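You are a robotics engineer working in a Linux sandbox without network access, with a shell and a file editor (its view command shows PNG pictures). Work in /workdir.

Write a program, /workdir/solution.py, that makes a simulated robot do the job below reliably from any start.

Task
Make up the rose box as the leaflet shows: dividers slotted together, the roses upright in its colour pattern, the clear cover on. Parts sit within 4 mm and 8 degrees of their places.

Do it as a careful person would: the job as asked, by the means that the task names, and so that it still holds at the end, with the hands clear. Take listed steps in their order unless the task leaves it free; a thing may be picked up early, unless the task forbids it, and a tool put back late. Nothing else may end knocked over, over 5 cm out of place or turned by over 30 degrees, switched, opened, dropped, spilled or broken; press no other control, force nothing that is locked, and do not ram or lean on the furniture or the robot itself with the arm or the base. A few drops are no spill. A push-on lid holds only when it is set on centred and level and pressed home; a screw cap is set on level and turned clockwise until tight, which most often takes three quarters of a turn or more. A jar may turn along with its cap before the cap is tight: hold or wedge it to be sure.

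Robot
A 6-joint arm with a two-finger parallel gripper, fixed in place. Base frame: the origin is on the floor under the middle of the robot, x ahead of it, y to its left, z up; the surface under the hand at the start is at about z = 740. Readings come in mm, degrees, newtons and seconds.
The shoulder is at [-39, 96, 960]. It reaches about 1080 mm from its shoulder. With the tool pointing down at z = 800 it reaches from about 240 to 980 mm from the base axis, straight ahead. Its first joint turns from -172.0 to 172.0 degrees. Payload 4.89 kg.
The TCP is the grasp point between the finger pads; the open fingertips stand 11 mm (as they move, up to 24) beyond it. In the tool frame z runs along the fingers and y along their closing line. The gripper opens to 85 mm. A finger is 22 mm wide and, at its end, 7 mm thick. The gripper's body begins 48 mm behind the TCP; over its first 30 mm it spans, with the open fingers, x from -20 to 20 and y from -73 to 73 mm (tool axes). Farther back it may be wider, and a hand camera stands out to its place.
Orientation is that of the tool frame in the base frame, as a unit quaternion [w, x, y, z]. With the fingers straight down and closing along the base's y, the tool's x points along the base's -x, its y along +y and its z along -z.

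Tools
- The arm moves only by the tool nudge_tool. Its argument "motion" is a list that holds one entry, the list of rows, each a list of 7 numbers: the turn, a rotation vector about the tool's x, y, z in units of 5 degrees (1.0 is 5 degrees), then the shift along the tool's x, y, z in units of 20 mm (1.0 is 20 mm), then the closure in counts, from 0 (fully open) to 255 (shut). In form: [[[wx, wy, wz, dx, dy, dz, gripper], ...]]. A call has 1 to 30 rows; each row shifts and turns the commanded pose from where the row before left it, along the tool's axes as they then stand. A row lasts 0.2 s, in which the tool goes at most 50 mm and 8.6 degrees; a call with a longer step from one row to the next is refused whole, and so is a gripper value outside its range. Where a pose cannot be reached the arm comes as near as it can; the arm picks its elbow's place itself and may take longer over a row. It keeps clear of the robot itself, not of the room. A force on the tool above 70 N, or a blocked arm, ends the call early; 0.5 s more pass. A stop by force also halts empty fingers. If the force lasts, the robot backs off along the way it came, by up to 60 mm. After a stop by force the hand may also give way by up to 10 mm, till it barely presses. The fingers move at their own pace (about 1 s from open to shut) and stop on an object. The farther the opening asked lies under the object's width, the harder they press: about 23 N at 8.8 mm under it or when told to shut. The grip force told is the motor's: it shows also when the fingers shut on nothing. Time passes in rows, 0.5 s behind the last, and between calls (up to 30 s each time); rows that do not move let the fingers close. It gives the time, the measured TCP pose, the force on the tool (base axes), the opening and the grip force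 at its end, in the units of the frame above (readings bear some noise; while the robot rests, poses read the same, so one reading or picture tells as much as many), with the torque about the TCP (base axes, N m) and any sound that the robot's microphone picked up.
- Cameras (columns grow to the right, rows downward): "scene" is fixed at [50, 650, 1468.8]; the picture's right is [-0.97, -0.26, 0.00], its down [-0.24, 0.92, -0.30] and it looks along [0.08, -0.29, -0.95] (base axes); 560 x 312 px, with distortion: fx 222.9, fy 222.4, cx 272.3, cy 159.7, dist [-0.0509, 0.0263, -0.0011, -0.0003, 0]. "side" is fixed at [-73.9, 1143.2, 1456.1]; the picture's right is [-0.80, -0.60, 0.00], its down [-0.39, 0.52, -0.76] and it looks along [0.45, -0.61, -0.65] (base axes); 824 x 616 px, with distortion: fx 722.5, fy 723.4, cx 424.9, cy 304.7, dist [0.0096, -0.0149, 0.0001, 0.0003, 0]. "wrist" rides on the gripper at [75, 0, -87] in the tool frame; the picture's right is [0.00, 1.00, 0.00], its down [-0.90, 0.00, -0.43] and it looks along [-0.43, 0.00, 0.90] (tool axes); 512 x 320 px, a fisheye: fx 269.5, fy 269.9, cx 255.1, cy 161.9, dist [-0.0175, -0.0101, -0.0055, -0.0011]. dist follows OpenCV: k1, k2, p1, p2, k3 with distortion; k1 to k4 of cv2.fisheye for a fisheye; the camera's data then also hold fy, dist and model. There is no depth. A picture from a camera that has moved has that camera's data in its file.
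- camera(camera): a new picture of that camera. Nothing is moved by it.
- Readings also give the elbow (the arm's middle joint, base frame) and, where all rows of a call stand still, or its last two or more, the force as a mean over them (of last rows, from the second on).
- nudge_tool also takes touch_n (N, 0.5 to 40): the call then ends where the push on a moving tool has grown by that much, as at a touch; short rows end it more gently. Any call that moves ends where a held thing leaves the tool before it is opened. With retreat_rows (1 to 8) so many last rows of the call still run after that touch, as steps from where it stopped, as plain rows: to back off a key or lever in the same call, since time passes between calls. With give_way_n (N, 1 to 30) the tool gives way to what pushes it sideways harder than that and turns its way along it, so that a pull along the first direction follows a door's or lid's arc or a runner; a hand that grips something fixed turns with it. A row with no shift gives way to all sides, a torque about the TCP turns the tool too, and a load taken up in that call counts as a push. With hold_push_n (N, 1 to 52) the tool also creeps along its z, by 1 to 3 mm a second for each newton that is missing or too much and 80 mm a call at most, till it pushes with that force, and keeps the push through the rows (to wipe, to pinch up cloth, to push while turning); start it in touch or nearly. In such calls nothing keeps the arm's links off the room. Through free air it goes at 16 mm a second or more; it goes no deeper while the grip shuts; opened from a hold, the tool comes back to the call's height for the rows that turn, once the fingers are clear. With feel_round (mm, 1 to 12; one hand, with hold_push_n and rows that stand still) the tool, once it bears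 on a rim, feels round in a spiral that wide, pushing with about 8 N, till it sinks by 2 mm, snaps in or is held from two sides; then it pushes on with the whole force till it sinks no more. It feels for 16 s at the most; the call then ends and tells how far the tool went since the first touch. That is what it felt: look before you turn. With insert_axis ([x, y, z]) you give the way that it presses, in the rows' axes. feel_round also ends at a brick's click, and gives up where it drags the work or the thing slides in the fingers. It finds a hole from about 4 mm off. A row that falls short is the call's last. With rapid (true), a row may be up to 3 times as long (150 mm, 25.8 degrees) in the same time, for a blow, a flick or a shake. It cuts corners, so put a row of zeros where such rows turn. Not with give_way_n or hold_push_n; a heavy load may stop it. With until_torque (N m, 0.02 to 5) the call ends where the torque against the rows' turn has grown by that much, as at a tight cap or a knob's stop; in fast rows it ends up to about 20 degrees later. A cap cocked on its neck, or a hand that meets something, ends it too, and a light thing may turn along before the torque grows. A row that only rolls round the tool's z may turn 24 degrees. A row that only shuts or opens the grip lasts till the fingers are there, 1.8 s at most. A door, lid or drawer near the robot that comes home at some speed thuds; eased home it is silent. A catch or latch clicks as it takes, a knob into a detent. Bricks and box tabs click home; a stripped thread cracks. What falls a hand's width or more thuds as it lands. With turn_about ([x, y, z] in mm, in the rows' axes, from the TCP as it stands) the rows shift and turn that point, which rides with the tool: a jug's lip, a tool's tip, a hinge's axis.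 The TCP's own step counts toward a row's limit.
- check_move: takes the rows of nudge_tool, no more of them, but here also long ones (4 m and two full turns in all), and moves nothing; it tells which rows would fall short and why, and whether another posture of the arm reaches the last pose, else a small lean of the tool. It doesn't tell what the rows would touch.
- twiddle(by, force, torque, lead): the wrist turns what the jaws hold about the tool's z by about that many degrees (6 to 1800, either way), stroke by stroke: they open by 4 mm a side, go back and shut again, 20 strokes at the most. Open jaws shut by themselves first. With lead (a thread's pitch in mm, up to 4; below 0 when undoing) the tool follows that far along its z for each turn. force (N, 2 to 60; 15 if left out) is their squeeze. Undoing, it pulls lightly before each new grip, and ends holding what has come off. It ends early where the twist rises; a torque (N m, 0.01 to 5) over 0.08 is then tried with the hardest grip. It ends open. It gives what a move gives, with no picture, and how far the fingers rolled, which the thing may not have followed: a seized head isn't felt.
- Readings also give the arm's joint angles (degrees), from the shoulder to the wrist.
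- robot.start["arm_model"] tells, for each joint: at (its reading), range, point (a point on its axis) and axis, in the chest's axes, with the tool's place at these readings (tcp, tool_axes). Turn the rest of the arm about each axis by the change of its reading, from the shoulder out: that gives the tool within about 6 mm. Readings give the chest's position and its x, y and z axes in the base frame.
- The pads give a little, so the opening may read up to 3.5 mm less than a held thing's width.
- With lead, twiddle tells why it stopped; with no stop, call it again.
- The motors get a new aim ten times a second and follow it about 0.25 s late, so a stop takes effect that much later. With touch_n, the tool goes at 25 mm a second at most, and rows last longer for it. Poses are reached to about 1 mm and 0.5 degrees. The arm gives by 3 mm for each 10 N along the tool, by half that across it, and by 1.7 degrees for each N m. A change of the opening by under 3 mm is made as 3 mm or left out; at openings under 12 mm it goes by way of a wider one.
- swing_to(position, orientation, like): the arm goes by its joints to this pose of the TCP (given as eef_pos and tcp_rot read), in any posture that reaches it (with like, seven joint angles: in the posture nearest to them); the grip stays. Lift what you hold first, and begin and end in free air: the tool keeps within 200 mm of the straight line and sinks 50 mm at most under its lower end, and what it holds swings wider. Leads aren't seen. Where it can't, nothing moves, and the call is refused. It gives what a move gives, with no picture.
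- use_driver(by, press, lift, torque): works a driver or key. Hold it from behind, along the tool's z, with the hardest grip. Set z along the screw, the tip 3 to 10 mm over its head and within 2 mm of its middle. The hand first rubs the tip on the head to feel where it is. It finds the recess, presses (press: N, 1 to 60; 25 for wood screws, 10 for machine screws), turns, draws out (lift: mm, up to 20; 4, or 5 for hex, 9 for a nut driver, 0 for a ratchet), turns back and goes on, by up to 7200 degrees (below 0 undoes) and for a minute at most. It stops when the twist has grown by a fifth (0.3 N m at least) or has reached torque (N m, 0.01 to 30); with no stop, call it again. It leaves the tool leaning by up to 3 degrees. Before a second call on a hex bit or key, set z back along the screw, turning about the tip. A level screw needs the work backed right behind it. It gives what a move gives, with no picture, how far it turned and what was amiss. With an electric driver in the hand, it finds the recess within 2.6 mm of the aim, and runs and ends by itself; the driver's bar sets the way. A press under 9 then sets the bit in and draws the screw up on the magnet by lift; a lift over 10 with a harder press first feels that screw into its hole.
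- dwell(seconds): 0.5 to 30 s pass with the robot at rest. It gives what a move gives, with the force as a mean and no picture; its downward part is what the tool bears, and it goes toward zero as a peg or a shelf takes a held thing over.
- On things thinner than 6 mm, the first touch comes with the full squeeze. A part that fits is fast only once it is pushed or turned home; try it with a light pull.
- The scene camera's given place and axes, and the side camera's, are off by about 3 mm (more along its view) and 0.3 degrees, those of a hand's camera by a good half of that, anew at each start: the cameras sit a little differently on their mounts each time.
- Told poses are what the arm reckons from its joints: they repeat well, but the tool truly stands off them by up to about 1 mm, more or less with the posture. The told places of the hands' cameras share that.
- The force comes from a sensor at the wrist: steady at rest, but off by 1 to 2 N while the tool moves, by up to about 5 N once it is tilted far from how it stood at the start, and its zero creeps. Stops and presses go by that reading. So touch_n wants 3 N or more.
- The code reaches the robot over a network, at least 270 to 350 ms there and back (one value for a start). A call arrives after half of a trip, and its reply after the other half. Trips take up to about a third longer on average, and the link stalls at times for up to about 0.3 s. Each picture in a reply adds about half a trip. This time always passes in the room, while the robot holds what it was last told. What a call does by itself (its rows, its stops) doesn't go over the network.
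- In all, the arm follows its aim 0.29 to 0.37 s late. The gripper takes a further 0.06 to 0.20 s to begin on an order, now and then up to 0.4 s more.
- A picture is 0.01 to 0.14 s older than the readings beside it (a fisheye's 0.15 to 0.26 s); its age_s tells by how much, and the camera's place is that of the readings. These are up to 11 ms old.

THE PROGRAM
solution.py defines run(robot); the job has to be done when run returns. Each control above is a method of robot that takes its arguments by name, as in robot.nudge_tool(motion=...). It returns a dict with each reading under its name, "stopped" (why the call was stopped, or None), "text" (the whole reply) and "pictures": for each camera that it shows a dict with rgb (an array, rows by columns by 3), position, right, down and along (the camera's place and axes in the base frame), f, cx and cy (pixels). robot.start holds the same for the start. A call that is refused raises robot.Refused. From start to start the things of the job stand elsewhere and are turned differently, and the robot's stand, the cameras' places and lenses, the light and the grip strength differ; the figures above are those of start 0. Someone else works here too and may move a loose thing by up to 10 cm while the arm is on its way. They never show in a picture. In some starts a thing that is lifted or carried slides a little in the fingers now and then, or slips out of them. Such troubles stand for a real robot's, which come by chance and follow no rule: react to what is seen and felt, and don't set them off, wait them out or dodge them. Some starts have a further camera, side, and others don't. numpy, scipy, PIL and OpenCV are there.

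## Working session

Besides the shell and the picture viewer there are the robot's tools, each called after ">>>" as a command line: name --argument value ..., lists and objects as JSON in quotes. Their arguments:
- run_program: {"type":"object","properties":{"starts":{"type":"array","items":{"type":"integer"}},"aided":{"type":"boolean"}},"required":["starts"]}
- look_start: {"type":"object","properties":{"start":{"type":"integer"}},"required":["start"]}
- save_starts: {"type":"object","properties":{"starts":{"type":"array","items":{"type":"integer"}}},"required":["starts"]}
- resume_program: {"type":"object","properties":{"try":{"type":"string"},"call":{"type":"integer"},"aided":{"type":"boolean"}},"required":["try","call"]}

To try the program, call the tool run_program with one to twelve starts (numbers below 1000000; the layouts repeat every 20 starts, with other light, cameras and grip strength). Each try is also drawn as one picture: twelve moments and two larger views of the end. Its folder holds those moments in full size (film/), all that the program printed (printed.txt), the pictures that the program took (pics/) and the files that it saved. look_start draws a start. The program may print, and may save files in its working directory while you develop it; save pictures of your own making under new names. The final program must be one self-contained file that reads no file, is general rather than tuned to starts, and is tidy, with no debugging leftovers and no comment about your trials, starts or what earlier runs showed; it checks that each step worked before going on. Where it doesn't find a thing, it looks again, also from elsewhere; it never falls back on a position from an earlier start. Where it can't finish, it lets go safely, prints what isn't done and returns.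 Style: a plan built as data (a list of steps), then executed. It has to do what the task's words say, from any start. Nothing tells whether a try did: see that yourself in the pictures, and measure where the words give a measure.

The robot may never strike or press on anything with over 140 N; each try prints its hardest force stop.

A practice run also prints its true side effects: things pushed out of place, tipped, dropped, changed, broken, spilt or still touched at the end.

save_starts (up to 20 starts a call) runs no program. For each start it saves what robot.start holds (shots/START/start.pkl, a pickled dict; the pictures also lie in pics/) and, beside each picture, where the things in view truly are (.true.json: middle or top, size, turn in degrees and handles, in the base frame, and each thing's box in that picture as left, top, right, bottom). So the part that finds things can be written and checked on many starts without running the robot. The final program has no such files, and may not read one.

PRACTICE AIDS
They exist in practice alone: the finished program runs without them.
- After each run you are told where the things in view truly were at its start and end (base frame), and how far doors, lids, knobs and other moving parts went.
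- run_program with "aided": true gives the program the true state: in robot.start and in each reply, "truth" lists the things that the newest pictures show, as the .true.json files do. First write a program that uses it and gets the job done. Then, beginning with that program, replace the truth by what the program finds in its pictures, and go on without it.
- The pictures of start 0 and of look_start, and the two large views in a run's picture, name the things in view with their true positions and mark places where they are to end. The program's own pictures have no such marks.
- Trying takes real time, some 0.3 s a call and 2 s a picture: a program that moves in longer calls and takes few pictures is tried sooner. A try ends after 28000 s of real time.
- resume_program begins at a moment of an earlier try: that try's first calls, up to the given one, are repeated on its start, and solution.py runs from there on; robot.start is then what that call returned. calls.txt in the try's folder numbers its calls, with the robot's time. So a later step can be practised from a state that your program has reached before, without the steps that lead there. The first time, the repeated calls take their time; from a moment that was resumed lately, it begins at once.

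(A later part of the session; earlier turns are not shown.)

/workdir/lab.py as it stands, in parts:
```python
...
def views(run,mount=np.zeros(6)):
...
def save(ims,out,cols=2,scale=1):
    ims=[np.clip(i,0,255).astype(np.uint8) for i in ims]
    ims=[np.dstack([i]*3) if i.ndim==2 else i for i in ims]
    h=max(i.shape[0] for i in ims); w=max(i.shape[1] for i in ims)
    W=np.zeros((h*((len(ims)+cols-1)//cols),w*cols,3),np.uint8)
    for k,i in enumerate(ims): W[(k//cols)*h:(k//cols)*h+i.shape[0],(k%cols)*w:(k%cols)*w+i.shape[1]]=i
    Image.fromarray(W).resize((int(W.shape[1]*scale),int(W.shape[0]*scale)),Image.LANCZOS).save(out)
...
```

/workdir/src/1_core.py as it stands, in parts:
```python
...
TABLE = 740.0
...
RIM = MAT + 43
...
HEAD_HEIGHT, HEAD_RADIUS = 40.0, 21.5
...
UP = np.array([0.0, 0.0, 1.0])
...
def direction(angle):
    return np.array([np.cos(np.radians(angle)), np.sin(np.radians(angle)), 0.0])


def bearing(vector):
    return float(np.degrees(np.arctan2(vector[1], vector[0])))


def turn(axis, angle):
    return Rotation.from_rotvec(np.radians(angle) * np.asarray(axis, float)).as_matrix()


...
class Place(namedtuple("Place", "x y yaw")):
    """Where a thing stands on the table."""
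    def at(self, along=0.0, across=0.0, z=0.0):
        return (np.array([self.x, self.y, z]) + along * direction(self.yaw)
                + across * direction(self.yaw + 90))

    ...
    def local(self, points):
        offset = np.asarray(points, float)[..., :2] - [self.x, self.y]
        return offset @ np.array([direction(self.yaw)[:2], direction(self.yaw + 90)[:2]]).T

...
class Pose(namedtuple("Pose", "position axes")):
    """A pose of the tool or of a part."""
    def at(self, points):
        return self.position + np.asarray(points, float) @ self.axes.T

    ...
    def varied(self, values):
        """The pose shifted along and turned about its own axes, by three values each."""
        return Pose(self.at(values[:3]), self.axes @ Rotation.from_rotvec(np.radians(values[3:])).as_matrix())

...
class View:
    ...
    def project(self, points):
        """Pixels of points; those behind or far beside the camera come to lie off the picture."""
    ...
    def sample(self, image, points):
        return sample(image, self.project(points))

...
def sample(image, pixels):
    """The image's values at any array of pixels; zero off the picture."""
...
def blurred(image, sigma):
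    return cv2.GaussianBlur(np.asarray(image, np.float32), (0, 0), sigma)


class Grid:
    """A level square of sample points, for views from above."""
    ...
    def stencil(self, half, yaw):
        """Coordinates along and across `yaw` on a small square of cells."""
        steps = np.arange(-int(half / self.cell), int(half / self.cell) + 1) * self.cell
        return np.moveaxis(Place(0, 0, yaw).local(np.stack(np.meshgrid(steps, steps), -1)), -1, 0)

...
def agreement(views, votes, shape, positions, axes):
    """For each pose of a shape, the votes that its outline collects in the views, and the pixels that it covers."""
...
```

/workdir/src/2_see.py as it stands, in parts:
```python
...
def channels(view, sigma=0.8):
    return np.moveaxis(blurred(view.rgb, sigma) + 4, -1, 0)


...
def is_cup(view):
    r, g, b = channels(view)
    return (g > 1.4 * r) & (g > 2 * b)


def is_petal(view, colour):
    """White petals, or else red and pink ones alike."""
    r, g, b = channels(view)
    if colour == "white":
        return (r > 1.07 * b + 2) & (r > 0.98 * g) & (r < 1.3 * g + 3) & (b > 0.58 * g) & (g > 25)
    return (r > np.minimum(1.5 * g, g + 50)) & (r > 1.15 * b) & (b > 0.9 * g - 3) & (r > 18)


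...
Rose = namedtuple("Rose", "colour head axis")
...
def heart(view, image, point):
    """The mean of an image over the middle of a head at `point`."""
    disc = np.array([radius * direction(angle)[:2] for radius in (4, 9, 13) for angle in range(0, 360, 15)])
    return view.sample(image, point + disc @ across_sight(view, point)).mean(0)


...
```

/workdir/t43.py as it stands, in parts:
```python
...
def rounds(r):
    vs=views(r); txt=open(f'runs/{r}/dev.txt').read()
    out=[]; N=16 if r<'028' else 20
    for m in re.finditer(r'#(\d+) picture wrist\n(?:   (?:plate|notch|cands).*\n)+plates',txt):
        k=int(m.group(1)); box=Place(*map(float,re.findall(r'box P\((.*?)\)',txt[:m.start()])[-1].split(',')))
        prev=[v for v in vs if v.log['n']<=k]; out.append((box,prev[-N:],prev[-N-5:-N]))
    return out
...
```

>>> resume_program --try "031_start240" --call 583 --aided true

```text
start 240: the program ran to its end; ended at 1133 s after 86 calls; force stops 0; side effects: none; picture: runs/033_start240/film.png
truly, at the start (base frame, mm): long divider middle [518.0, 710.0, 766.0], turned -90.0 degrees; long divider middle [544.0, 710.0, 766.0], turned -90.0 degrees; short divider middle [440.0, 710.0, 766.0], turned -90.0 degrees; short divider middle [466.0, 710.0, 766.0], turned -90.0 degrees; short divider middle [492.0, 710.0, 766.0], turned -90.0 degrees; red paper rose middle [260.0, 529.0, 777.0], turned -12.0 degrees; pink paper rose middle [386.0, 741.0, 777.0], turned -90.0 degrees; pink paper rose middle [314.0, 876.0, 760.0], turned 29.0 degrees; red paper rose middle [386.0, 617.0, 777.0], turned -90.0 degrees; pink paper rose middle [324.0, 679.0, 777.0], turned -90.0 degrees; white paper rose middle [262.0, 741.0, 777.0], turned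 -90.0 degrees; white paper rose middle [386.0, 803.0, 777.0], turned -90.0 degrees; pink paper rose middle [261.0, 645.0, 777.0], turned 107.0 degrees; red paper rose middle [386.0, 679.0, 777.0], turned -90.0 degrees; pink paper rose middle [263.0, 414.0, 777.0], turned -28.0 degrees; pink paper rose middle [262.0, 803.0, 777.0], turned -90.0 degrees
truly, at the end (base frame, mm): long divider middle [451.0, 424.0, 771.0], turned -90.0 degrees; long divider middle [393.0, 425.0, 771.0], turned -90.0 degrees; short divider middle [422.0, 483.0, 771.0], turned 179.0 degrees; short divider middle [422.0, 367.0, 771.0], turned -180.0 degrees; short divider middle [422.0, 425.0, 771.0], turned -180.0 degrees; red paper rose middle [378.0, 432.0, 816.0], turned -65.0 degrees; pink paper rose middle [364.0, 395.0, 782.0], turned -150.0 degrees; pink paper rose middle [356.0, 461.0, 782.0], turned 145.0 degrees; red paper rose middle [386.0, 617.0, 777.0], turned -91.0 degrees; pink paper rose middle [422.0, 338.0, 782.0], turned -45.0 degrees; white paper rose middle [424.0, 394.0, 782.0], turned -16.0 degrees; white paper rose middle [422.0, 454.0, 782.0], turned -75.0 degrees; pink paper rose middle [481.0, 454.0, 782.0], turned 32.0 degrees; red paper rose middle [386.0, 679.0, 777.0], turned -90.0 degrees; pink paper rose middle [481.0, 396.0, 782.0], turned -88.0 degrees; pink paper rose middle [421.0, 512.0, 782.0], turned -75.0 degrees
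```

>>> resume_program --try "031_start258" --call 823 --aided true

```text
start 258: the program ran to its end; ended at 1478 s after 86 calls; force stops 0; side effects: none; picture: runs/034_start258/film.png
truly, at the start (base frame, mm): long divider middle [568.0, 660.0, 766.0], turned -90.0 degrees; long divider middle [594.0, 660.0, 766.0], turned -90.0 degrees; short divider middle [490.0, 660.0, 766.0], turned -90.0 degrees; short divider middle [516.0, 660.0, 766.0], turned -90.0 degrees; short divider middle [542.0, 660.0, 766.0], turned -90.0 degrees; red paper rose middle [354.0, 554.0, 777.0], turned -26.0 degrees; pink paper rose middle [436.0, 691.0, 777.0], turned -90.0 degrees; pink paper rose middle [374.0, 753.0, 777.0], turned -90.0 degrees; red paper rose middle [290.0, 566.0, 777.0], turned 179.0 degrees; pink paper rose middle [374.0, 629.0, 777.0], turned -90.0 degrees; white paper rose middle [312.0, 691.0, 777.0], turned -90.0 degrees; white paper rose middle [436.0, 753.0, 777.0], turned -90.0 degrees; pink paper rose middle [322.0, 394.0, 777.0], turned -136.0 degrees; red paper rose middle [436.0, 629.0, 777.0], turned -90.0 degrees; pink paper rose middle [310.0, 464.0, 777.0], turned -166.0 degrees; pink paper rose middle [312.0, 753.0, 777.0], turned -90.0 degrees
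truly, at the end (base frame, mm): long divider middle [502.0, 374.0, 771.0], turned -90.0 degrees; long divider middle [444.0, 375.0, 771.0], turned -90.0 degrees; short divider middle [474.0, 433.0, 771.0], turned 179.0 degrees; short divider middle [473.0, 317.0, 771.0], turned 180.0 degrees; short divider middle [474.0, 375.0, 771.0], turned 180.0 degrees; red paper rose middle [354.0, 554.0, 777.0], turned -26.0 degrees; pink paper rose middle [433.0, 627.0, 833.0], turned -101.0 degrees; pink paper rose middle [415.0, 345.0, 782.0], turned -135.0 degrees; red paper rose middle [290.0, 566.0, 777.0], turned 179.0 degrees; pink paper rose middle [531.0, 402.0, 782.0], turned -165.0 degrees; white paper rose middle [473.0, 344.0, 782.0], turned -165.0 degrees; white paper rose middle [473.0, 403.0, 782.0], turned -45.0 degrees; pink paper rose middle [531.0, 344.0, 782.0], turned 165.0 degrees; red paper rose middle [436.0, 629.0, 777.0], turned -90.0 degrees; pink paper rose middle [473.0, 288.0, 782.0], turned -135.0 degrees; pink paper rose middle [472.0, 462.0, 782.0], turned -75.0 degrees
```

>>> resume_program --try "031_start245" --call 690 --aided true

```text
start 245: the program ran to its end; ended at 1313 s after 86 calls; force stops 0; side effects: none; picture: runs/035_start245/film.png
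truly, at the start (base frame, mm): long divider middle [768.0, -240.0, 766.0], turned -90.0 degrees; long divider middle [794.0, -240.0, 766.0], turned -90.0 degrees; short divider middle [690.0, -240.0, 766.0], turned -90.0 degrees; short divider middle [716.0, -240.0, 766.0], turned -90.0 degrees; short divider middle [742.0, -240.0, 766.0], turned -90.0 degrees; red paper rose middle [512.0, -271.0, 777.0], turned -90.0 degrees; pink paper rose middle [636.0, -209.0, 777.0], turned -90.0 degrees; pink paper rose middle [574.0, -147.0, 777.0], turned -90.0 degrees; red paper rose middle [636.0, -333.0, 777.0], turned -90.0 degrees; pink paper rose middle [527.0, -465.0, 777.0], turned -170.0 degrees; white paper rose middle [512.0, -209.0, 777.0], turned -90.0 degrees; white paper rose middle [636.0, -147.0, 777.0], turned -90.0 degrees; pink paper rose middle [512.0, -333.0, 777.0], turned -90.0 degrees; red paper rose middle [574.0, -344.0, 777.0], turned 160.0 degrees; pink paper rose middle [574.0, -209.0, 777.0], turned -90.0 degrees; pink paper rose middle [511.0, -135.0, 777.0], turned 32.0 degrees
truly, at the end (base frame, mm): long divider middle [704.0, -525.0, 771.0], turned -90.0 degrees; long divider middle [646.0, -525.0, 771.0], turned -90.0 degrees; short divider middle [675.0, -467.0, 771.0], turned 0.0 degrees; short divider middle [674.0, -582.0, 771.0], turned 0.0 degrees; short divider middle [675.0, -525.0, 771.0], turned 0.0 degrees; red paper rose middle [512.0, -271.0, 777.0], turned -90.0 degrees; pink paper rose middle [733.0, -496.0, 782.0], turned -98.0 degrees; pink paper rose middle [617.0, -553.0, 782.0], turned -75.0 degrees; red paper rose middle [637.0, -331.0, 777.0], turned -89.0 degrees; pink paper rose middle [733.0, -554.0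, 782.0], turned -126.0 degrees; white paper rose middle [674.0, -553.0, 782.0], turned -46.0 degrees; white paper rose middle [673.0, -495.0, 782.0], turned -135.0 degrees; pink paper rose middle [674.0, -612.0, 782.0], turned -135.0 degrees; red paper rose middle [574.0, -344.0, 777.0], turned 160.0 degrees; pink paper rose middle [620.0, -366.0, 769.0], turned -86.0 degrees; pink paper rose middle [676.0, -438.0, 782.0], turned -45.0 degrees
```

>>> resume_program --try "031_start243" --call 507 --aided true

```text
start 243: the program ran to its end; ended at 1183 s after 86 calls; force stops 0; side effects: none; picture: runs/036_start243/film.png
truly, at the start (base frame, mm): long divider middle [518.0, 710.0, 766.0], turned -90.0 degrees; long divider middle [544.0, 710.0, 766.0], turned -90.0 degrees; short divider middle [440.0, 710.0, 766.0], turned -90.0 degrees; short divider middle [466.0, 710.0, 766.0], turned -90.0 degrees; short divider middle [492.0, 710.0, 766.0], turned -90.0 degrees; red paper rose middle [262.0, 679.0, 777.0], turned -90.0 degrees; pink paper rose middle [386.0, 741.0, 777.0], turned -90.0 degrees; pink paper rose middle [326.0, 828.0, 777.0], turned 9.0 degrees; red paper rose middle [386.0, 617.0, 777.0], turned -90.0 degrees; pink paper rose middle [324.0, 679.0, 777.0], turned -90.0 degrees; white paper rose middle [262.0, 741.0, 777.0], turned -90.0 degrees; white paper rose middle [386.0, 803.0, 777.0], turned -90.0 degrees; pink paper rose middle [253.0, 518.0, 777.0], turned 40.0 degrees; red paper rose middle [386.0, 679.0, 777.0], turned -90.0 degrees; pink paper rose middle [324.0, 741.0, 777.0], turned -90.0 degrees; pink paper rose middle [262.0, 803.0, 777.0], turned -90.0 degrees
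truly, at the end (base frame, mm): long divider middle [453.0, 425.0, 771.0], turned -90.0 degrees; long divider middle [395.0, 425.0, 771.0], turned -90.0 degrees; short divider middle [424.0, 483.0, 771.0], turned 0.0 degrees; short divider middle [424.0, 368.0, 771.0], turned -180.0 degrees; short divider middle [424.0, 426.0, 771.0], turned -180.0 degrees; red paper rose middle [262.0, 679.0, 777.0], turned -90.0 degrees; pink paper rose middle [386.0, 741.0, 777.0], turned -90.0 degrees; pink paper rose middle [326.0, 828.0, 777.0], turned 9.0 degrees; red paper rose middle [386.0, 617.0, 777.0], turned -89.0 degrees; pink paper rose middle [324.0, 679.0, 777.0], turned -90.0 degrees; white paper rose middle [422.0, 396.0, 782.0], turned -45.0 degrees; white paper rose middle [435.0, 575.0, 769.0], turned 57.0 degrees; pink paper rose middle [253.0, 518.0, 777.0], turned 40.0 degrees; red paper rose middle [386.0, 679.0, 777.0], turned -90.0 degrees; pink paper rose middle [324.0, 741.0, 777.0], turned -90.0 degrees; pink paper rose middle [262.0, 803.0, 777.0], turned -90.0 degrees
```

>>> resume_program --try "030_start225" --call 398 --aided true

```text
start 225: the program ran to its end; ended at 916 s after 86 calls; force stops 0; side effects: none; picture: runs/037_start225/film.png
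truly, at the start (base frame, mm): long divider middle [768.0, -240.0, 766.0], turned -90.0 degrees; long divider middle [794.0, -240.0, 766.0], turned -90.0 degrees; short divider middle [690.0, -240.0, 766.0], turned -90.0 degrees; short divider middle [716.0, -240.0, 766.0], turned -90.0 degrees; short divider middle [742.0, -240.0, 766.0], turned -90.0 degrees; red paper rose middle [512.0, -271.0, 777.0], turned -90.0 degrees; pink paper rose middle [636.0, -209.0, 777.0], turned -90.0 degrees; pink paper rose middle [574.0, -147.0, 777.0], turned -90.0 degrees; red paper rose middle [636.0, -333.0, 777.0], turned -90.0 degrees; pink paper rose middle [527.0, -465.0, 777.0], turned -170.0 degrees; white paper rose middle [512.0, -209.0, 777.0], turned -90.0 degrees; white paper rose middle [636.0, -147.0, 777.0], turned -90.0 degrees; pink paper rose middle [512.0, -333.0, 777.0], turned -90.0 degrees; red paper rose middle [574.0, -344.0, 777.0], turned 160.0 degrees; pink paper rose middle [574.0, -209.0, 777.0], turned -90.0 degrees; pink paper rose middle [511.0, -135.0, 777.0], turned 32.0 degrees
truly, at the end (base frame, mm): long divider middle [704.0, -526.0, 771.0], turned -90.0 degrees; long divider middle [646.0, -526.0, 771.0], turned -90.0 degrees; short divider middle [675.0, -468.0, 771.0], turned -179.0 degrees; short divider middle [676.0, -583.0, 771.0], turned 0.0 degrees; short divider middle [676.0, -525.0, 771.0], turned 0.0 degrees; red paper rose middle [512.0, -271.0, 777.0], turned -90.0 degrees; pink paper rose middle [636.0, -209.0, 777.0], turned -90.0 degrees; pink paper rose middle [574.0, -147.0, 777.0], turned -90.0 degrees; red paper rose middle [636.0, -333.0, 777.0], turned -90.0 degrees; pink paper rose middle [527.0, -465.0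, 777.0], turned -170.0 degrees; white paper rose middle [609.0, -439.0, 793.0], turned -94.0 degrees; white paper rose middle [636.0, -147.0, 777.0], turned -90.0 degrees; pink paper rose middle [512.0, -333.0, 777.0], turned -90.0 degrees; red paper rose middle [574.0, -344.0, 777.0], turned 160.0 degrees; pink paper rose middle [574.0, -209.0, 777.0], turned -90.0 degrees; pink paper rose middle [511.0, -135.0, 777.0], turned 32.0 degrees
```

```bash
cd /workdir && cat > rl.py <<'E'
from lab import *
import re,time
RUNS=['033_start240','034_start258','035_start245','036_start243','037_start225']
def load(r):
    vs=views(r); txt=open(f'runs/{r}/dev.txt').read()
    box=Place(*eval(re.findall(r'^box P(\(.*?\))',txt,re.M)[0]))
    T=[]
    for v in vs:
        T+=[t for t in v.log['truth'] or [] if 'rose' in t['name'] and all(np.linalg.norm(np.subtract(t['centre'],o['centre']))>5 for o in T)]
    odd=[t for t in T if t['tilt']>15 or t['centre'][2]>786][0]
    return dict(box=box,survey=vs[5:10],round=vs[10:30],rows=vs[30:38],near=vs[38:42],T=T,odd=odd)
E
python3 - <<'E'
from rl import *
ims=[]
for r in RUNS:
    d=load(r); print(r,len(d['near']),{k:v for k,v in d['odd'].items() if k in('centre','tilt','yaw','foot_top_z')})
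    for v in d['near']:
        x,y=v.project(np.array(d['odd']['centre'],float)); c=cv2.getRectSubPix(np.float32(v.rgb*1.2),(150,120),(x,y)); ims.append(c)
save(ims,'o.png',4,1.6)
E
```

```text
033_start240 4 {'centre': [378.0, 432.0, 816.0], 'yaw': -65.0, 'tilt': 6, 'foot_top_z': [786.0, 846.0]}
034_start258 4 {'centre': [433.0, 627.0, 833.0], 'yaw': -101.0, 'tilt': 0, 'foot_top_z': [805.0, 861.0]}
035_start245 4 {'centre': [620.0, -366.0, 769.0], 'yaw': -86.0, 'tilt': 81, 'foot_top_z': [738.0, 799.0]}
036_start243 4 {'centre': [435.0, 575.0, 769.0], 'yaw': 57.0, 'tilt': 81, 'foot_top_z': [734.0, 803.0]}
037_start225 4 {'centre': [609.0, -439.0, 793.0], 'yaw': -94.0, 'tilt': 70, 'foot_top_z': [763.0, 823.0]}
```

View /workdir/o.png

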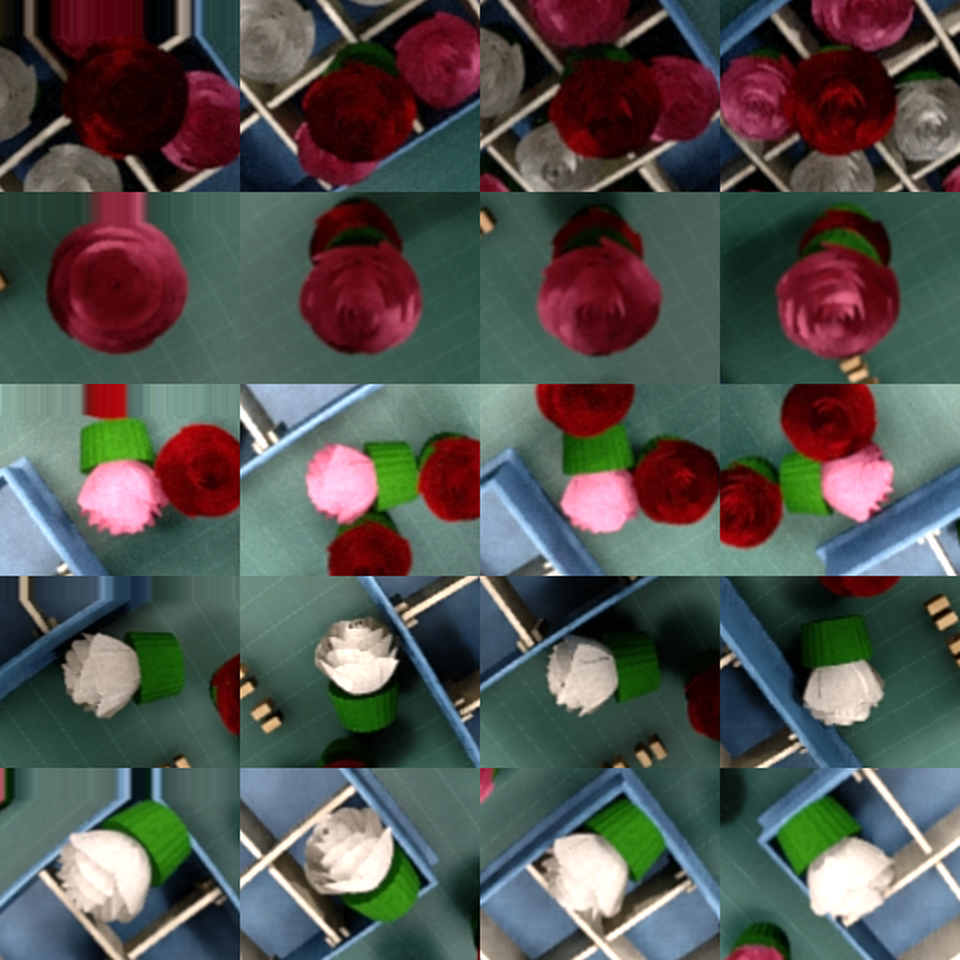

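```bash
cd /workdir && cat > new_see.py <<'E'
def petals_of(view, colour):
    if colour == "white":
        return is_petal(view, colour)
    r, g, b = channels(view, 1.5) - 4
    return is_petal(view, colour) & ((g + b < 0.3 * r + 3) == (colour == "red"))


def rose_votes(view, colour):
    """For a rose's head and for its cup: 1 where it may be, -1 where it is not, 0 where it may be hidden."""
    cup = is_cup(view)
    ground = ~(cup | is_petal(view, "white") | is_petal(view, "red"))
    return [blurred((1.0 * part - ground) * view.clear, 1.0) for part in (petals_of(view, colour), cup)]


def turned_shape(radii, heights, count=14):
    """Patches as those of a block, on the body that has these radii at these heights."""
    ring = np.array([direction(angle) for angle in np.arange(count) * 360 / count])
    found = []
    for index, (middle, step) in enumerate(zip(*(lambda p: ((p[1:] + p[:-1]) / 2, np.diff(p, axis=0)))(np.stack([radii, heights], 1)))):
        ways = ring @ turn(UP, 180 * index / count)
        found.append(np.stack([middle[0] * ways + middle[1] * UP, np.pi * middle[0] / count * (step[1] * ways - step[0] * UP)], 1))
    return np.concatenate(found)

a=np.radians(np.linspace(0,180,9))
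HEAD=turned_shape(HEAD_RADIUS*np.sin(a),-18*np.cos(a))
CUP=turned_shape([0,8,15.5,16.5,17.5,18.5,9,0],np.array([0,0,0,8,16,23,23,23])-HEAD_HEIGHT)

def match_parts(views, parts, guess, spread, rounds=14, count=400):
    generator = np.random.default_rng(0)
    mean, covariance = np.zeros(6), np.diag(np.square(spread, dtype=float))
    ag=lambda p,a: np.sum([agreement(views,votes,shape,p,a) for shape,votes in parts],0)
    for _ in range(rounds):
        tries = generator.multivariate_normal(mean, covariance, count)
        collected, _ = ag(guess.at(tries[:, :3]), guess.axes @ Rotation.from_rotvec(np.radians(tries[:, 3:])).as_matrix())
        best = tries[np.argsort(-collected)[:15 + count // 25]]
        covariance = 0.25 * covariance + 0.75 * (best - mean).T @ (best - mean) / len(best)
        mean = best.mean(0)
    pose = guess.varied(mean)
    collected, covered = ag(pose.position[None], pose.axes[None])
    return pose, collected[0], collected[0] / (covered[0] + 1)

def match_rose(views, rose):
    parts = list(zip((HEAD, CUP), zip(*(rose_votes(view, rose.colour) for view in views))))
    starts = [np.eye(3)] + [turn(direction(azimuth), 75) for azimuth in range(0, 360, 60)]
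    rough = max((match_parts(views, parts, Pose(rose.head, axes), [4, 4, 4, 20, 20, 0], 4, 100) for axes in starts), key=itemgetter(1))
    pose, total, share = match_parts(views, parts, rough[0], [4, 4, 4, 10, 10, 0], 10, 150)
    return Rose(rose.colour, pose.position, pose.axes[:, 2]), share

def spot_heads(views, centre):
    grid, heights, found = Grid(centre, 390, 3.0), np.arange(TABLE + 20, RIM + 65, 5.0), []
    disc = np.float32(np.hypot(*grid.stencil(18, 0)) < 18)
    for colour in ("white", "pink", "red"):
        votes = [rose_votes(view, colour)[0] for view in views]
        shares = []
        for z in heights:
            total, weight = 0.0, 0.0
            for view, vote in zip(views, votes):
                both = cv2.filter2D(view.sample(np.dstack([vote, view.clear]), grid.at(z)), -1, disc / disc.sum())
                shown = (both[..., 1] > 0.9) & (np.linalg.norm(grid.xy - view.position[:2], axis=-1) < 1.1 * (view.position[2] - z))
                total, weight = total + both[..., 0] * shown, weight + shown
            shares.append(total / np.maximum(weight, 2.5))
        shares = np.array(shares)
        while shares.max() > 0.6:
            level, *cell = np.unravel_index(shares.argmax(), shares.shape)
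            head = np.array([*grid.xy[tuple(cell)], heights[level]])
            found.append((shares.max(),Rose(colour, head, UP)))
            shares[:, np.linalg.norm(grid.xy - head[:2], axis=-1) < 32] = 0
    return found
E
cat > t53.py <<'E'
from rl import *
exec(open('new_see.py').read())
for r in RUNS:
    d=load(r); o=d['odd']; c=o['name'].split()[0]; t=time.time()
    R,share=match_rose(d['near'],Rose(c,np.array(o['centre'])+[5,-5,6.],UP))
    print(r,'centre err',R.head-12*R.axis-o['centre'],'tilt %.0f/%d az %.0f share %.2f %.1fs'%(np.degrees(np.arccos(R.axis[2])),o['tilt'],bearing(R.axis),share,time.time()-t))
    for name,vs in (('rows+survey',d['rows']+d['survey']),):
        t=time.time(); H=spot_heads(vs,d['box'].at(130,40)); out=[]
        for s,h in H:
            T=min(d['T'],key=lambda t:np.linalg.norm(np.add(t['centre'],[0,0,12])-h.head)); e=h.head-T['centre']
            out.append('%s%.2f:%d%s'%(h.colour[0],s,h.head[2],'' if np.hypot(*e[:2])<5 and T['name'][0]==h.colour[0] else '*odd' if T is o and np.hypot(*e[:2])<20 else '!(%d,%d)'%tuple(d['box'].local(h.head))))
        print('   ',name,'%.0fs'%(time.time()-t),len(H),*out)
E
python3 t53.py
```

```text
033_start240 centre err [-1.08 -0.54  8.1 ] tilt 10/6 az 129 share 0.92 0.5s
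    rows+survey 13s 78 w1.00:760!(136,264) w1.00:760!(280,261) w1.00:760!(307,243) w1.00:760!(319,276) w1.00:760!(481,240) w1.00:805!(106,253) w1.00:770!(172,276) w1.00:760!(223,237) w1.00:760!(340,237) w0.99:770!(448,234) w0.97:770!(256,234) w0.95:760!(415,234) w0.95:790 w0.93:790 w0.87:765!(382,231) w0.84:770!(-226,244) w0.80:760!(-259,367) w0.80:760!(-259,334) w0.80:760!(-259,301) w0.80:760!(-259,268) w0.80:760!(-229,352) w0.80:760!(-229,319) w0.80:760!(-229,286) w0.80:760!(-199,334) w0.80:760!(-199,301) w0.80:760!(-166,304) w0.80:760!(-115,379) w0.80:760!(-103,349) w0.80:760!(-94,316) w0.80:760!(-85,283) w0.80:760!(-73,364) w0.80:760!(-64,331) w0.80:760!(-55,298) w0.80:760!(-34,343) w0.80:760!(-31,274) w0.80:760!(-25,310) w0.80:760!(4,298) w0.80:760!(61,382) w0.80:760!(73,352) w0.80:760!(82,319) w0.80:760!(94,289) w0.80:760!(103,367) w0.80:760!(112,334) w0.80:760!(124,304) w0.80:760!(145,342) w0.80:760!(157,312) w0.80:760!(190,306) w0.80:760!(241,381) w0.80:760!(253,351) w0.80:760!(265,321) w0.80:760!(283,366) w0.80:760!(283,294) w0.80:760!(295,336) w0.80:760!(313,309) w0.80:760!(328,339) w0.80:760!(346,312) w0.80:760!(433,264) w0.80:760!(466,273) w0.80:770!(67,244) w0.80:775!(-73,253) w0.80:790!(-202,268) w0.80:785!(352,279) w0.80:760!(379,297) w0.78:830!(-43,241) w0.77:850!(124,226) w0.76:855!(160,228) w0.75:855!(13,226) w0.75:790!(520,249) p0.99:795 p0.99:795 p0.98:795!(-86,4) p0.98:800 p0.97:800 p0.88:800 r0.99:830 r0.99:790!(193,96) r0.98:790 r0.97:790
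034_start258 centre err [ 0.   -1.98  1.16] tilt 4/0 az 19 share 0.96 0.5s
    rows+survey 12s 74 w1.00:760!(-206,261) w1.00:760!(-83,264) w1.00:760!(-56,246) w1.00:760!(144,265) w1.00:760!(174,280) w1.00:760!(279,262) w1.00:760!(306,244) w1.00:760!(330,271) w1.00:800 w1.00:795 w1.00:760!(489,241) w1.00:855!(33,231) w1.00:805!(108,234) w1.00:765!(66,246) w1.00:760!(339,238) w1.00:760!(228,238) w0.99:780!(-23,252) w0.98:760!(456,238) w0.95:820!(-233,234) w0.95:775!(261,235) w0.91:840!(0,228) w0.90:855!(165,229) w0.88:775!(423,232) w0.80:760!(-176,249) w0.80:760!(-44,342) w0.80:760!(-5,282) w0.80:760!(255,343) w0.80:760!(288,346) w0.80:760!(321,343) w0.80:760!(360,283) w0.80:760!(372,247) w0.80:760!(429,265) w0.80:760!(462,274) w0.80:785!(-143,252) w0.80:795!(267,313) w0.80:830!(-113,240) w0.80:760!(-53,279) w0.80:790!(300,316) w0.80:760!(150,340) w0.80:760!(-179,282) w0.80:760!(-101,333) w0.80:775!(-215,321) w0.80:760!(78,339) w0.80:760!(-236,273) w0.80:795!(-89,303) w0.80:760!(64,-218) w0.80:800!(87,303) w0.80:790!(-56,312) w0.80:835!(99,273) w0.79:760!(147,298) w0.79:760!(108,351) w0.78:760!(186,310) w0.78:760!(0,315) w0.78:785!(117,315) w0.76:760!(27,288) w0.76:855!(-83,228) w0.75:785!(330,304) w0.74:760!(-103,-200) w0.71:760!(-70,-200) w0.69:770!(4,24) w0.65:775!(52,24) w0.64:790!(-91,-170) w0.64:785!(73,-185) w0.64:775!(-1,-17) w0.62:780!(52,-23) p0.98:800 p0.98:850 p0.97:800 p0.97:795 p0.96:795 p0.96:800 r0.99:790 r0.98:790 r0.98:790!(-50,162)
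035_start245 centre err [-1.17  0.79 -0.7 ] tilt 62/81 az -26 share 0.94 0.5s
    rows+survey 12s 97 w1.00:760!(95,255) w1.00:760!(125,243) w1.00:760!(-261,244) w1.00:760!(-237,271) w1.00:760!(-219,244) w1.00:760!(-201,272) w1.00:760!(-183,245) w1.00:760!(-153,257) w1.00:760!(-135,299) w1.00:760!(-123,245) w1.00:760!(-111,323) w1.00:760!(-90,263) w1.00:760!(-63,245) w1.00:760!(-36,267) w1.00:760!(44,243) w1.00:760!(65,282) w1.00:760!(158,253) w1.00:785!(200,241) w1.00:815!(269,259) w1.00:800 w1.00:795 w1.00:760!(341,242) w0.99:775!(11,237) w0.98:770!(233,238) w0.94:760!(-21,237) w0.94:855!(74,228) w0.88:845!(-150,224) w0.81:760!(332,278) w0.80:760!(-261,343) w0.80:760!(-261,310) w0.80:760!(-234,361) w0.80:760!(-231,328) w0.80:760!(-219,298) w0.80:760!(-204,374) w0.80:760!(-201,341) w0.80:760!(-189,311) w0.80:760!(-174,362) w0.80:760!(-171,284) w0.80:760!(-162,332) w0.80:760!(-157,389) w0.80:760!(-141,359) w0.80:760!(-124,395) w0.80:760!(-108,365) w0.80:760!(-93,296) w0.80:760!(-91,395) w0.80:760!(-84,341) w0.80:760!(-66,314) w0.80:760!(-57,359) w0.80:760!(-39,332) w0.80:760!(-36,300) w0.80:760!(-27,372) w0.80:760!(53,312) w0.80:760!(80,333) w0.80:760!(92,303) w0.80:760!(107,351) w0.80:760!(119,321) w0.80:760!(119,285) w0.80:760!(137,367) w0.80:760!(149,337) w0.80:760!(176,280) w0.80:760!(221,301) w0.80:760!(248,325) w0.80:760!(251,289) w0.80:760!(275,343) w0.80:760!(278,310) w0.80:760!(305,356) w0.80:760!(374,248) w0.80:765!(467,276) w0.80:775!(308,323) w0.80:795!(146,304) w0.80:825!(407,254) w0.80:760!(173,361) w0.80:760!(332,374) w0.80:815!(296,283) w0.80:760!(1,384) w0.80:855!(-93,230) w0.79:760!(-9,345) w0.78:855!(470,231) w0.76:855!(-201,218) w0.75:855!(-237,217) w0.75:760!(341,323) w0.75:830!(263,226) w0.74:855!(311,230) w0.73:855!(173,223) w0.66:770!(-1,21) w0.63:770!(-7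,-23) p1.00:795 p1.00:795 p1.00:795 p1.00:795 p1.00:790 p0.86:780*odd p0.83:855!(-46,17) r0.99:790 r0.99:790 r0.98:790!(-50,167) r0.98:790
036_start243 centre err [-2.21  0.26  2.08] tilt 81/81 az -24 share 0.93 0.5s
    rows+survey 12s 74 w1.00:760!(147,265) w1.00:760!(177,280) w1.00:760!(276,259) w1.00:760!(306,247) w1.00:760!(333,283) w1.00:760!(339,244) w1.00:760!(486,244) w1.00:760!(222,241) w1.00:760!(-209,255) w1.00:800 w1.00:790!(-260,240) w1.00:765!(453,238) w0.99:780!(-71,243) w0.98:805!(102,237) w0.96:760!(420,238) w0.96:780!(-38,237) w0.94:820!(255,232) w0.90:760!(387,235) w0.87:815!(-5,231) w0.83:825!(-230,228) w0.81:850!(27,231) w0.80:760!(-260,330) w0.80:760!(-248,270) w0.80:760!(-227,330) w0.80:760!(-101,330) w0.80:760!(-50,279) w0.80:760!(-17,282) w0.80:760!(9,300) w0.80:760!(102,342) w0.80:760!(135,343) w0.80:760!(252,343) w0.80:760!(285,346) w0.80:760!(312,328) w0.80:760!(432,271) w0.80:760!(465,280) w0.80:765!(-86,273) w0.80:770!(66,246) w0.80:775!(270,316) w0.80:760!(-185,279) w0.80:790!(123,312) w0.80:810!(297,295) w0.80:790!(-176,243) w0.80:795!(90,309) w0.80:760!(-44,345) w0.80:760!(366,286) w0.80:785!(-44,312) w0.80:795!(-230,297) w0.80:835!(96,273) w0.80:780!(519,250) w0.80:825!(-143,237) w0.80:760!(69,342) w0.80:790!(-77,306) w0.79:760!(156,316) w0.78:760!(-194,324) w0.78:760!(399,265) w0.77:760!(345,328) w0.75:835!(135,235) w0.74:855!(-110,231) w0.73:775*odd w0.69:760!(-115,-218) w0.66:855!(288,220) w0.66:765!(-7,-20) w0.65:760!(189,238) w0.62:770!(-4,21) p0.97:795 p0.96:795 p0.95:795 p0.95:795 p0.94:795 p0.90:795 r0.99:790!(186,166) r0.99:790 r0.99:790 r0.99:790
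037_start225 centre err [-0.32  2.31  1.94] tilt 64/70 az -89 share 0.95 0.5s
    rows+survey 12s 90 w1.00:760!(97,253) w1.00:760!(-238,253) w1.00:760!(-211,274) w1.00:760!(-199,244) w1.00:760!(-169,259) w1.00:760!(-139,247) w1.00:760!(-133,298) w1.00:760!(-109,322) w1.00:760!(-85,268) w1.00:760!(-58,250) w1.00:760!(67,277) w1.00:760!(145,249) w1.00:760!(178,246) w1.00:805!(52,238) w1.00:810!(268,258) w1.00:840!(208,234) w1.00:760!(337,240) w1.00:790 w0.98:760!(19,238) w0.98:800*odd w0.98:765!(241,237) w0.97:760!(-31,268) w0.89:760!(-88,235) w0.86:840!(-256,226) w0.86:825!(-166,226) w0.86:830!(118,226) w0.84:780!(-13,232) w0.80:760!(-259,343) w0.80:760!(-259,310) w0.80:760!(-229,361) w0.80:760!(-229,328) w0.80:760!(-202,310) w0.80:760!(-199,373) w0.80:760!(-190,340) w0.80:760!(-175,292) w0.80:760!(-169,385) w0.80:760!(-163,322) w0.80:760!(-82,340) w0.80:760!(-82,304) w0.80:760!(-55,358) w0.80:760!(-55,322) w0.80:760!(-28,340) w0.80:760!(-28,304) w0.80:760!(55,307) w0.80:760!(82,328) w0.80:760!(94,298) w0.80:760!(115,331) w0.80:760!(121,280) w0.80:760!(139,306) w0.80:760!(154,336) w0.80:760!(178,279) w0.80:760!(226,297) w0.80:760!(250,321) w0.80:760!(262,291) w0.80:760!(280,336) w0.80:760!(313,342) w0.80:760!(370,246) w0.80:760!(478,282) w0.80:775!(292,306) w0.80:785!(-157,355) w0.80:815!(403,255) w0.80:765!(-124,388) w0.80:795!(-121,355) w0.80:820!(310,279) w0.80:760!(337,372) w0.80:760!(174,-206) w0.80:855!(-223,220) w0.79:760!(-22,373) w0.77:835!(472,231) w0.77:785!(325,312) w0.76:855!(85,223) w0.74:760!(-79,394) w0.73:790!(162,-176) w0.70:855!(-55,217) w0.69:760!(141,-206) w0.67:770!(-2,28) w0.63:840!(298,246) w0.62:845!(397,222) w0.62:770!(-5,-31) w0.61:825!(271,225) p1.00:790 p1.00:790 p1.00:790 p1.00:790 p1.00:795 p0.96:790 r0.99:790!(-49,166) r0.99:790 r0.98:790 r0.98:790
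```

```bash
cd /workdir && cat > t54.py <<'E'
from rl import *
exec(open('new_see.py').read())
D=[load(r) for r in RUNS]
for other,hh,hc,R0,ch in ((0,18,0,21.5,23),(0.3,18,0,21.5,23),(0.6,18,0,21.5,23),(1,18,0,21.5,23),(0.6,18,2,21.5,23),(0.6,20,0,21.5,23),(0.6,20,0,22.5,23),(0.6,18,0,21.5,20),(0.6,20,0,22.5,26)):
    a=np.radians(np.linspace(0,180,9))
    HEAD=turned_shape(R0*np.sin(a),hc-hh*np.cos(a))
    CUP=turned_shape([0,8,15.5,16.5,17.5,18.5,9,0],np.array([0,0,0,ch/3,2*ch/3,ch,ch,ch])-HEAD_HEIGHT)
    def rose_votes(view, colour):
        cup, own = is_cup(view), petals_of(view, colour)
        ground = ~(cup | is_petal(view, "white") | is_petal(view, "red"))
        return [blurred((1.0 * part - ground - other*~(own|cup|ground)) * view.clear, 1.0) for part in (own, cup)]
    out=[]
    for d in D:
        o=d['odd']; R,share=match_rose(d['near'],Rose(o['name'].split()[0],np.array(o['centre'])+[5,-5,6.],UP)); e=R.head-12*R.axis-o['centre']
        out.append('(%4.1f %4.1f %4.1f) %2.0f/%2d %.2f|'%(*e,np.degrees(np.arccos(R.axis[2])),o['tilt'],share))
    print(other,hh,hc,R0,ch,*out)
E
python3 t54.py
```

```text
0 18 0 21.5 23 (-1.1 -0.5  8.0) 10/ 6 0.92| (-0.0 -1.9  1.1)  4/ 0 0.96| (-1.1  0.8 -0.6) 62/81 0.94| (-2.3  0.2  2.1) 84/81 0.93| (-0.4  2.3  1.9) 64/70 0.95|
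0.3 18 0 21.5 23 (-1.2  0.5  4.4)  9/ 6 0.92| ( 0.1 -2.2  1.1)  4/ 0 0.66| (-2.6  1.4  1.9) 93/81 0.91| (-2.3  0.2  2.1) 84/81 0.93| (-0.4  2.3  1.9) 64/70 0.95|
0.6 18 0 21.5 23 (-1.3  0.7  3.7)  9/ 6 0.90| ( 0.2 -2.4  1.2)  4/ 0 0.41| (-2.7  1.3  1.0) 92/81 0.89| (-2.3  0.2  2.1) 84/81 0.93| (-0.4  2.3  1.9) 64/70 0.95|
1 18 0 21.5 23 (-1.2  0.9  2.3)  8/ 6 0.89| ( 0.7 -3.4  1.4)  6/ 0 0.17| (-2.6  1.3  0.9) 92/81 0.86| (-2.3  0.2  2.1) 84/81 0.93| (-0.4  2.3  1.9) 64/70 0.95|
0.6 18 2 21.5 23 (-1.3  0.9  2.0)  7/ 6 0.90| ( 0.2 -2.5 -0.6)  3/ 0 0.41| (-3.4  1.8 -0.5) 95/81 0.88| (-3.1  0.9  0.5) 83/81 0.92| (-0.2  2.7  1.4) 61/70 0.93|
0.6 20 0 21.5 23 (-1.4  0.6  3.9)  8/ 6 0.89| ( 0.1 -2.7  0.8)  4/ 0 0.40| (-2.8  1.4 -0.2) 93/81 0.88| (-2.6  0.7  0.1) 89/81 0.91| (-0.3  2.0 -1.5) 78/70 0.94|
0.6 20 0 22.5 23 (-1.2  0.5  1.7)  9/ 6 0.85| ( 0.6 -2.7  0.5)  4/ 0 0.40| (-2.6  1.5 -0.3) 93/81 0.86| (-2.6  0.8 -0.2) 90/81 0.88| ( 0.0  2.1 -2.1) 79/70 0.93|
0.6 18 0 21.5 20 (-1.7  1.2  3.9)  5/ 6 0.90| ( 0.1 -2.5  1.4)  4/ 0 0.42| (-1.8  0.9  0.7) 93/81 0.90| (-1.9  0.2  1.9) 84/81 0.94| (-0.3  1.7  0.9) 66/70 0.96|
0.6 20 0 22.5 26 (-1.1  0.4  0.3) 10/ 6 0.88| ( 0.5 -1.8 -0.6)  3/ 0 0.39| (-1.9  1.0 -2.8) 80/81 0.85| (-2.7  0.6 -3.5) 83/81 0.88| (-0.1  1.7 -2.4) 69/70 0.93|
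```

```bash
cd /workdir && python3 - <<'E'
from rl import *
exec(open('new_see.py').read())
ims=[]
for r in RUNS[:3]:
    d=load(r); print(d['odd']['name'])
    for v in d['near']:
        x,y=v.project(np.array(d['odd']['centre'],float))
        m=np.dstack([petals_of(v,'red')*255.,is_cup(v)*255.,petals_of(v,'pink')*255.])+is_petal(v,'white')[...,None]*120.
        ims.append(cv2.getRectSubPix(np.float32(m),(150,120),(x,y)))
    v=d['near'][1]; print(heart(v,v.rgb,np.array(d['odd']['centre'])+[0,0,12.]))
save(ims,'o.png',4,1.3)
E
```

```text
red paper rose
[49.63  1.86  2.53]
pink paper rose
[84.74 13.67 23.65]
pink paper rose
[212.68 143.12 153.56]
```

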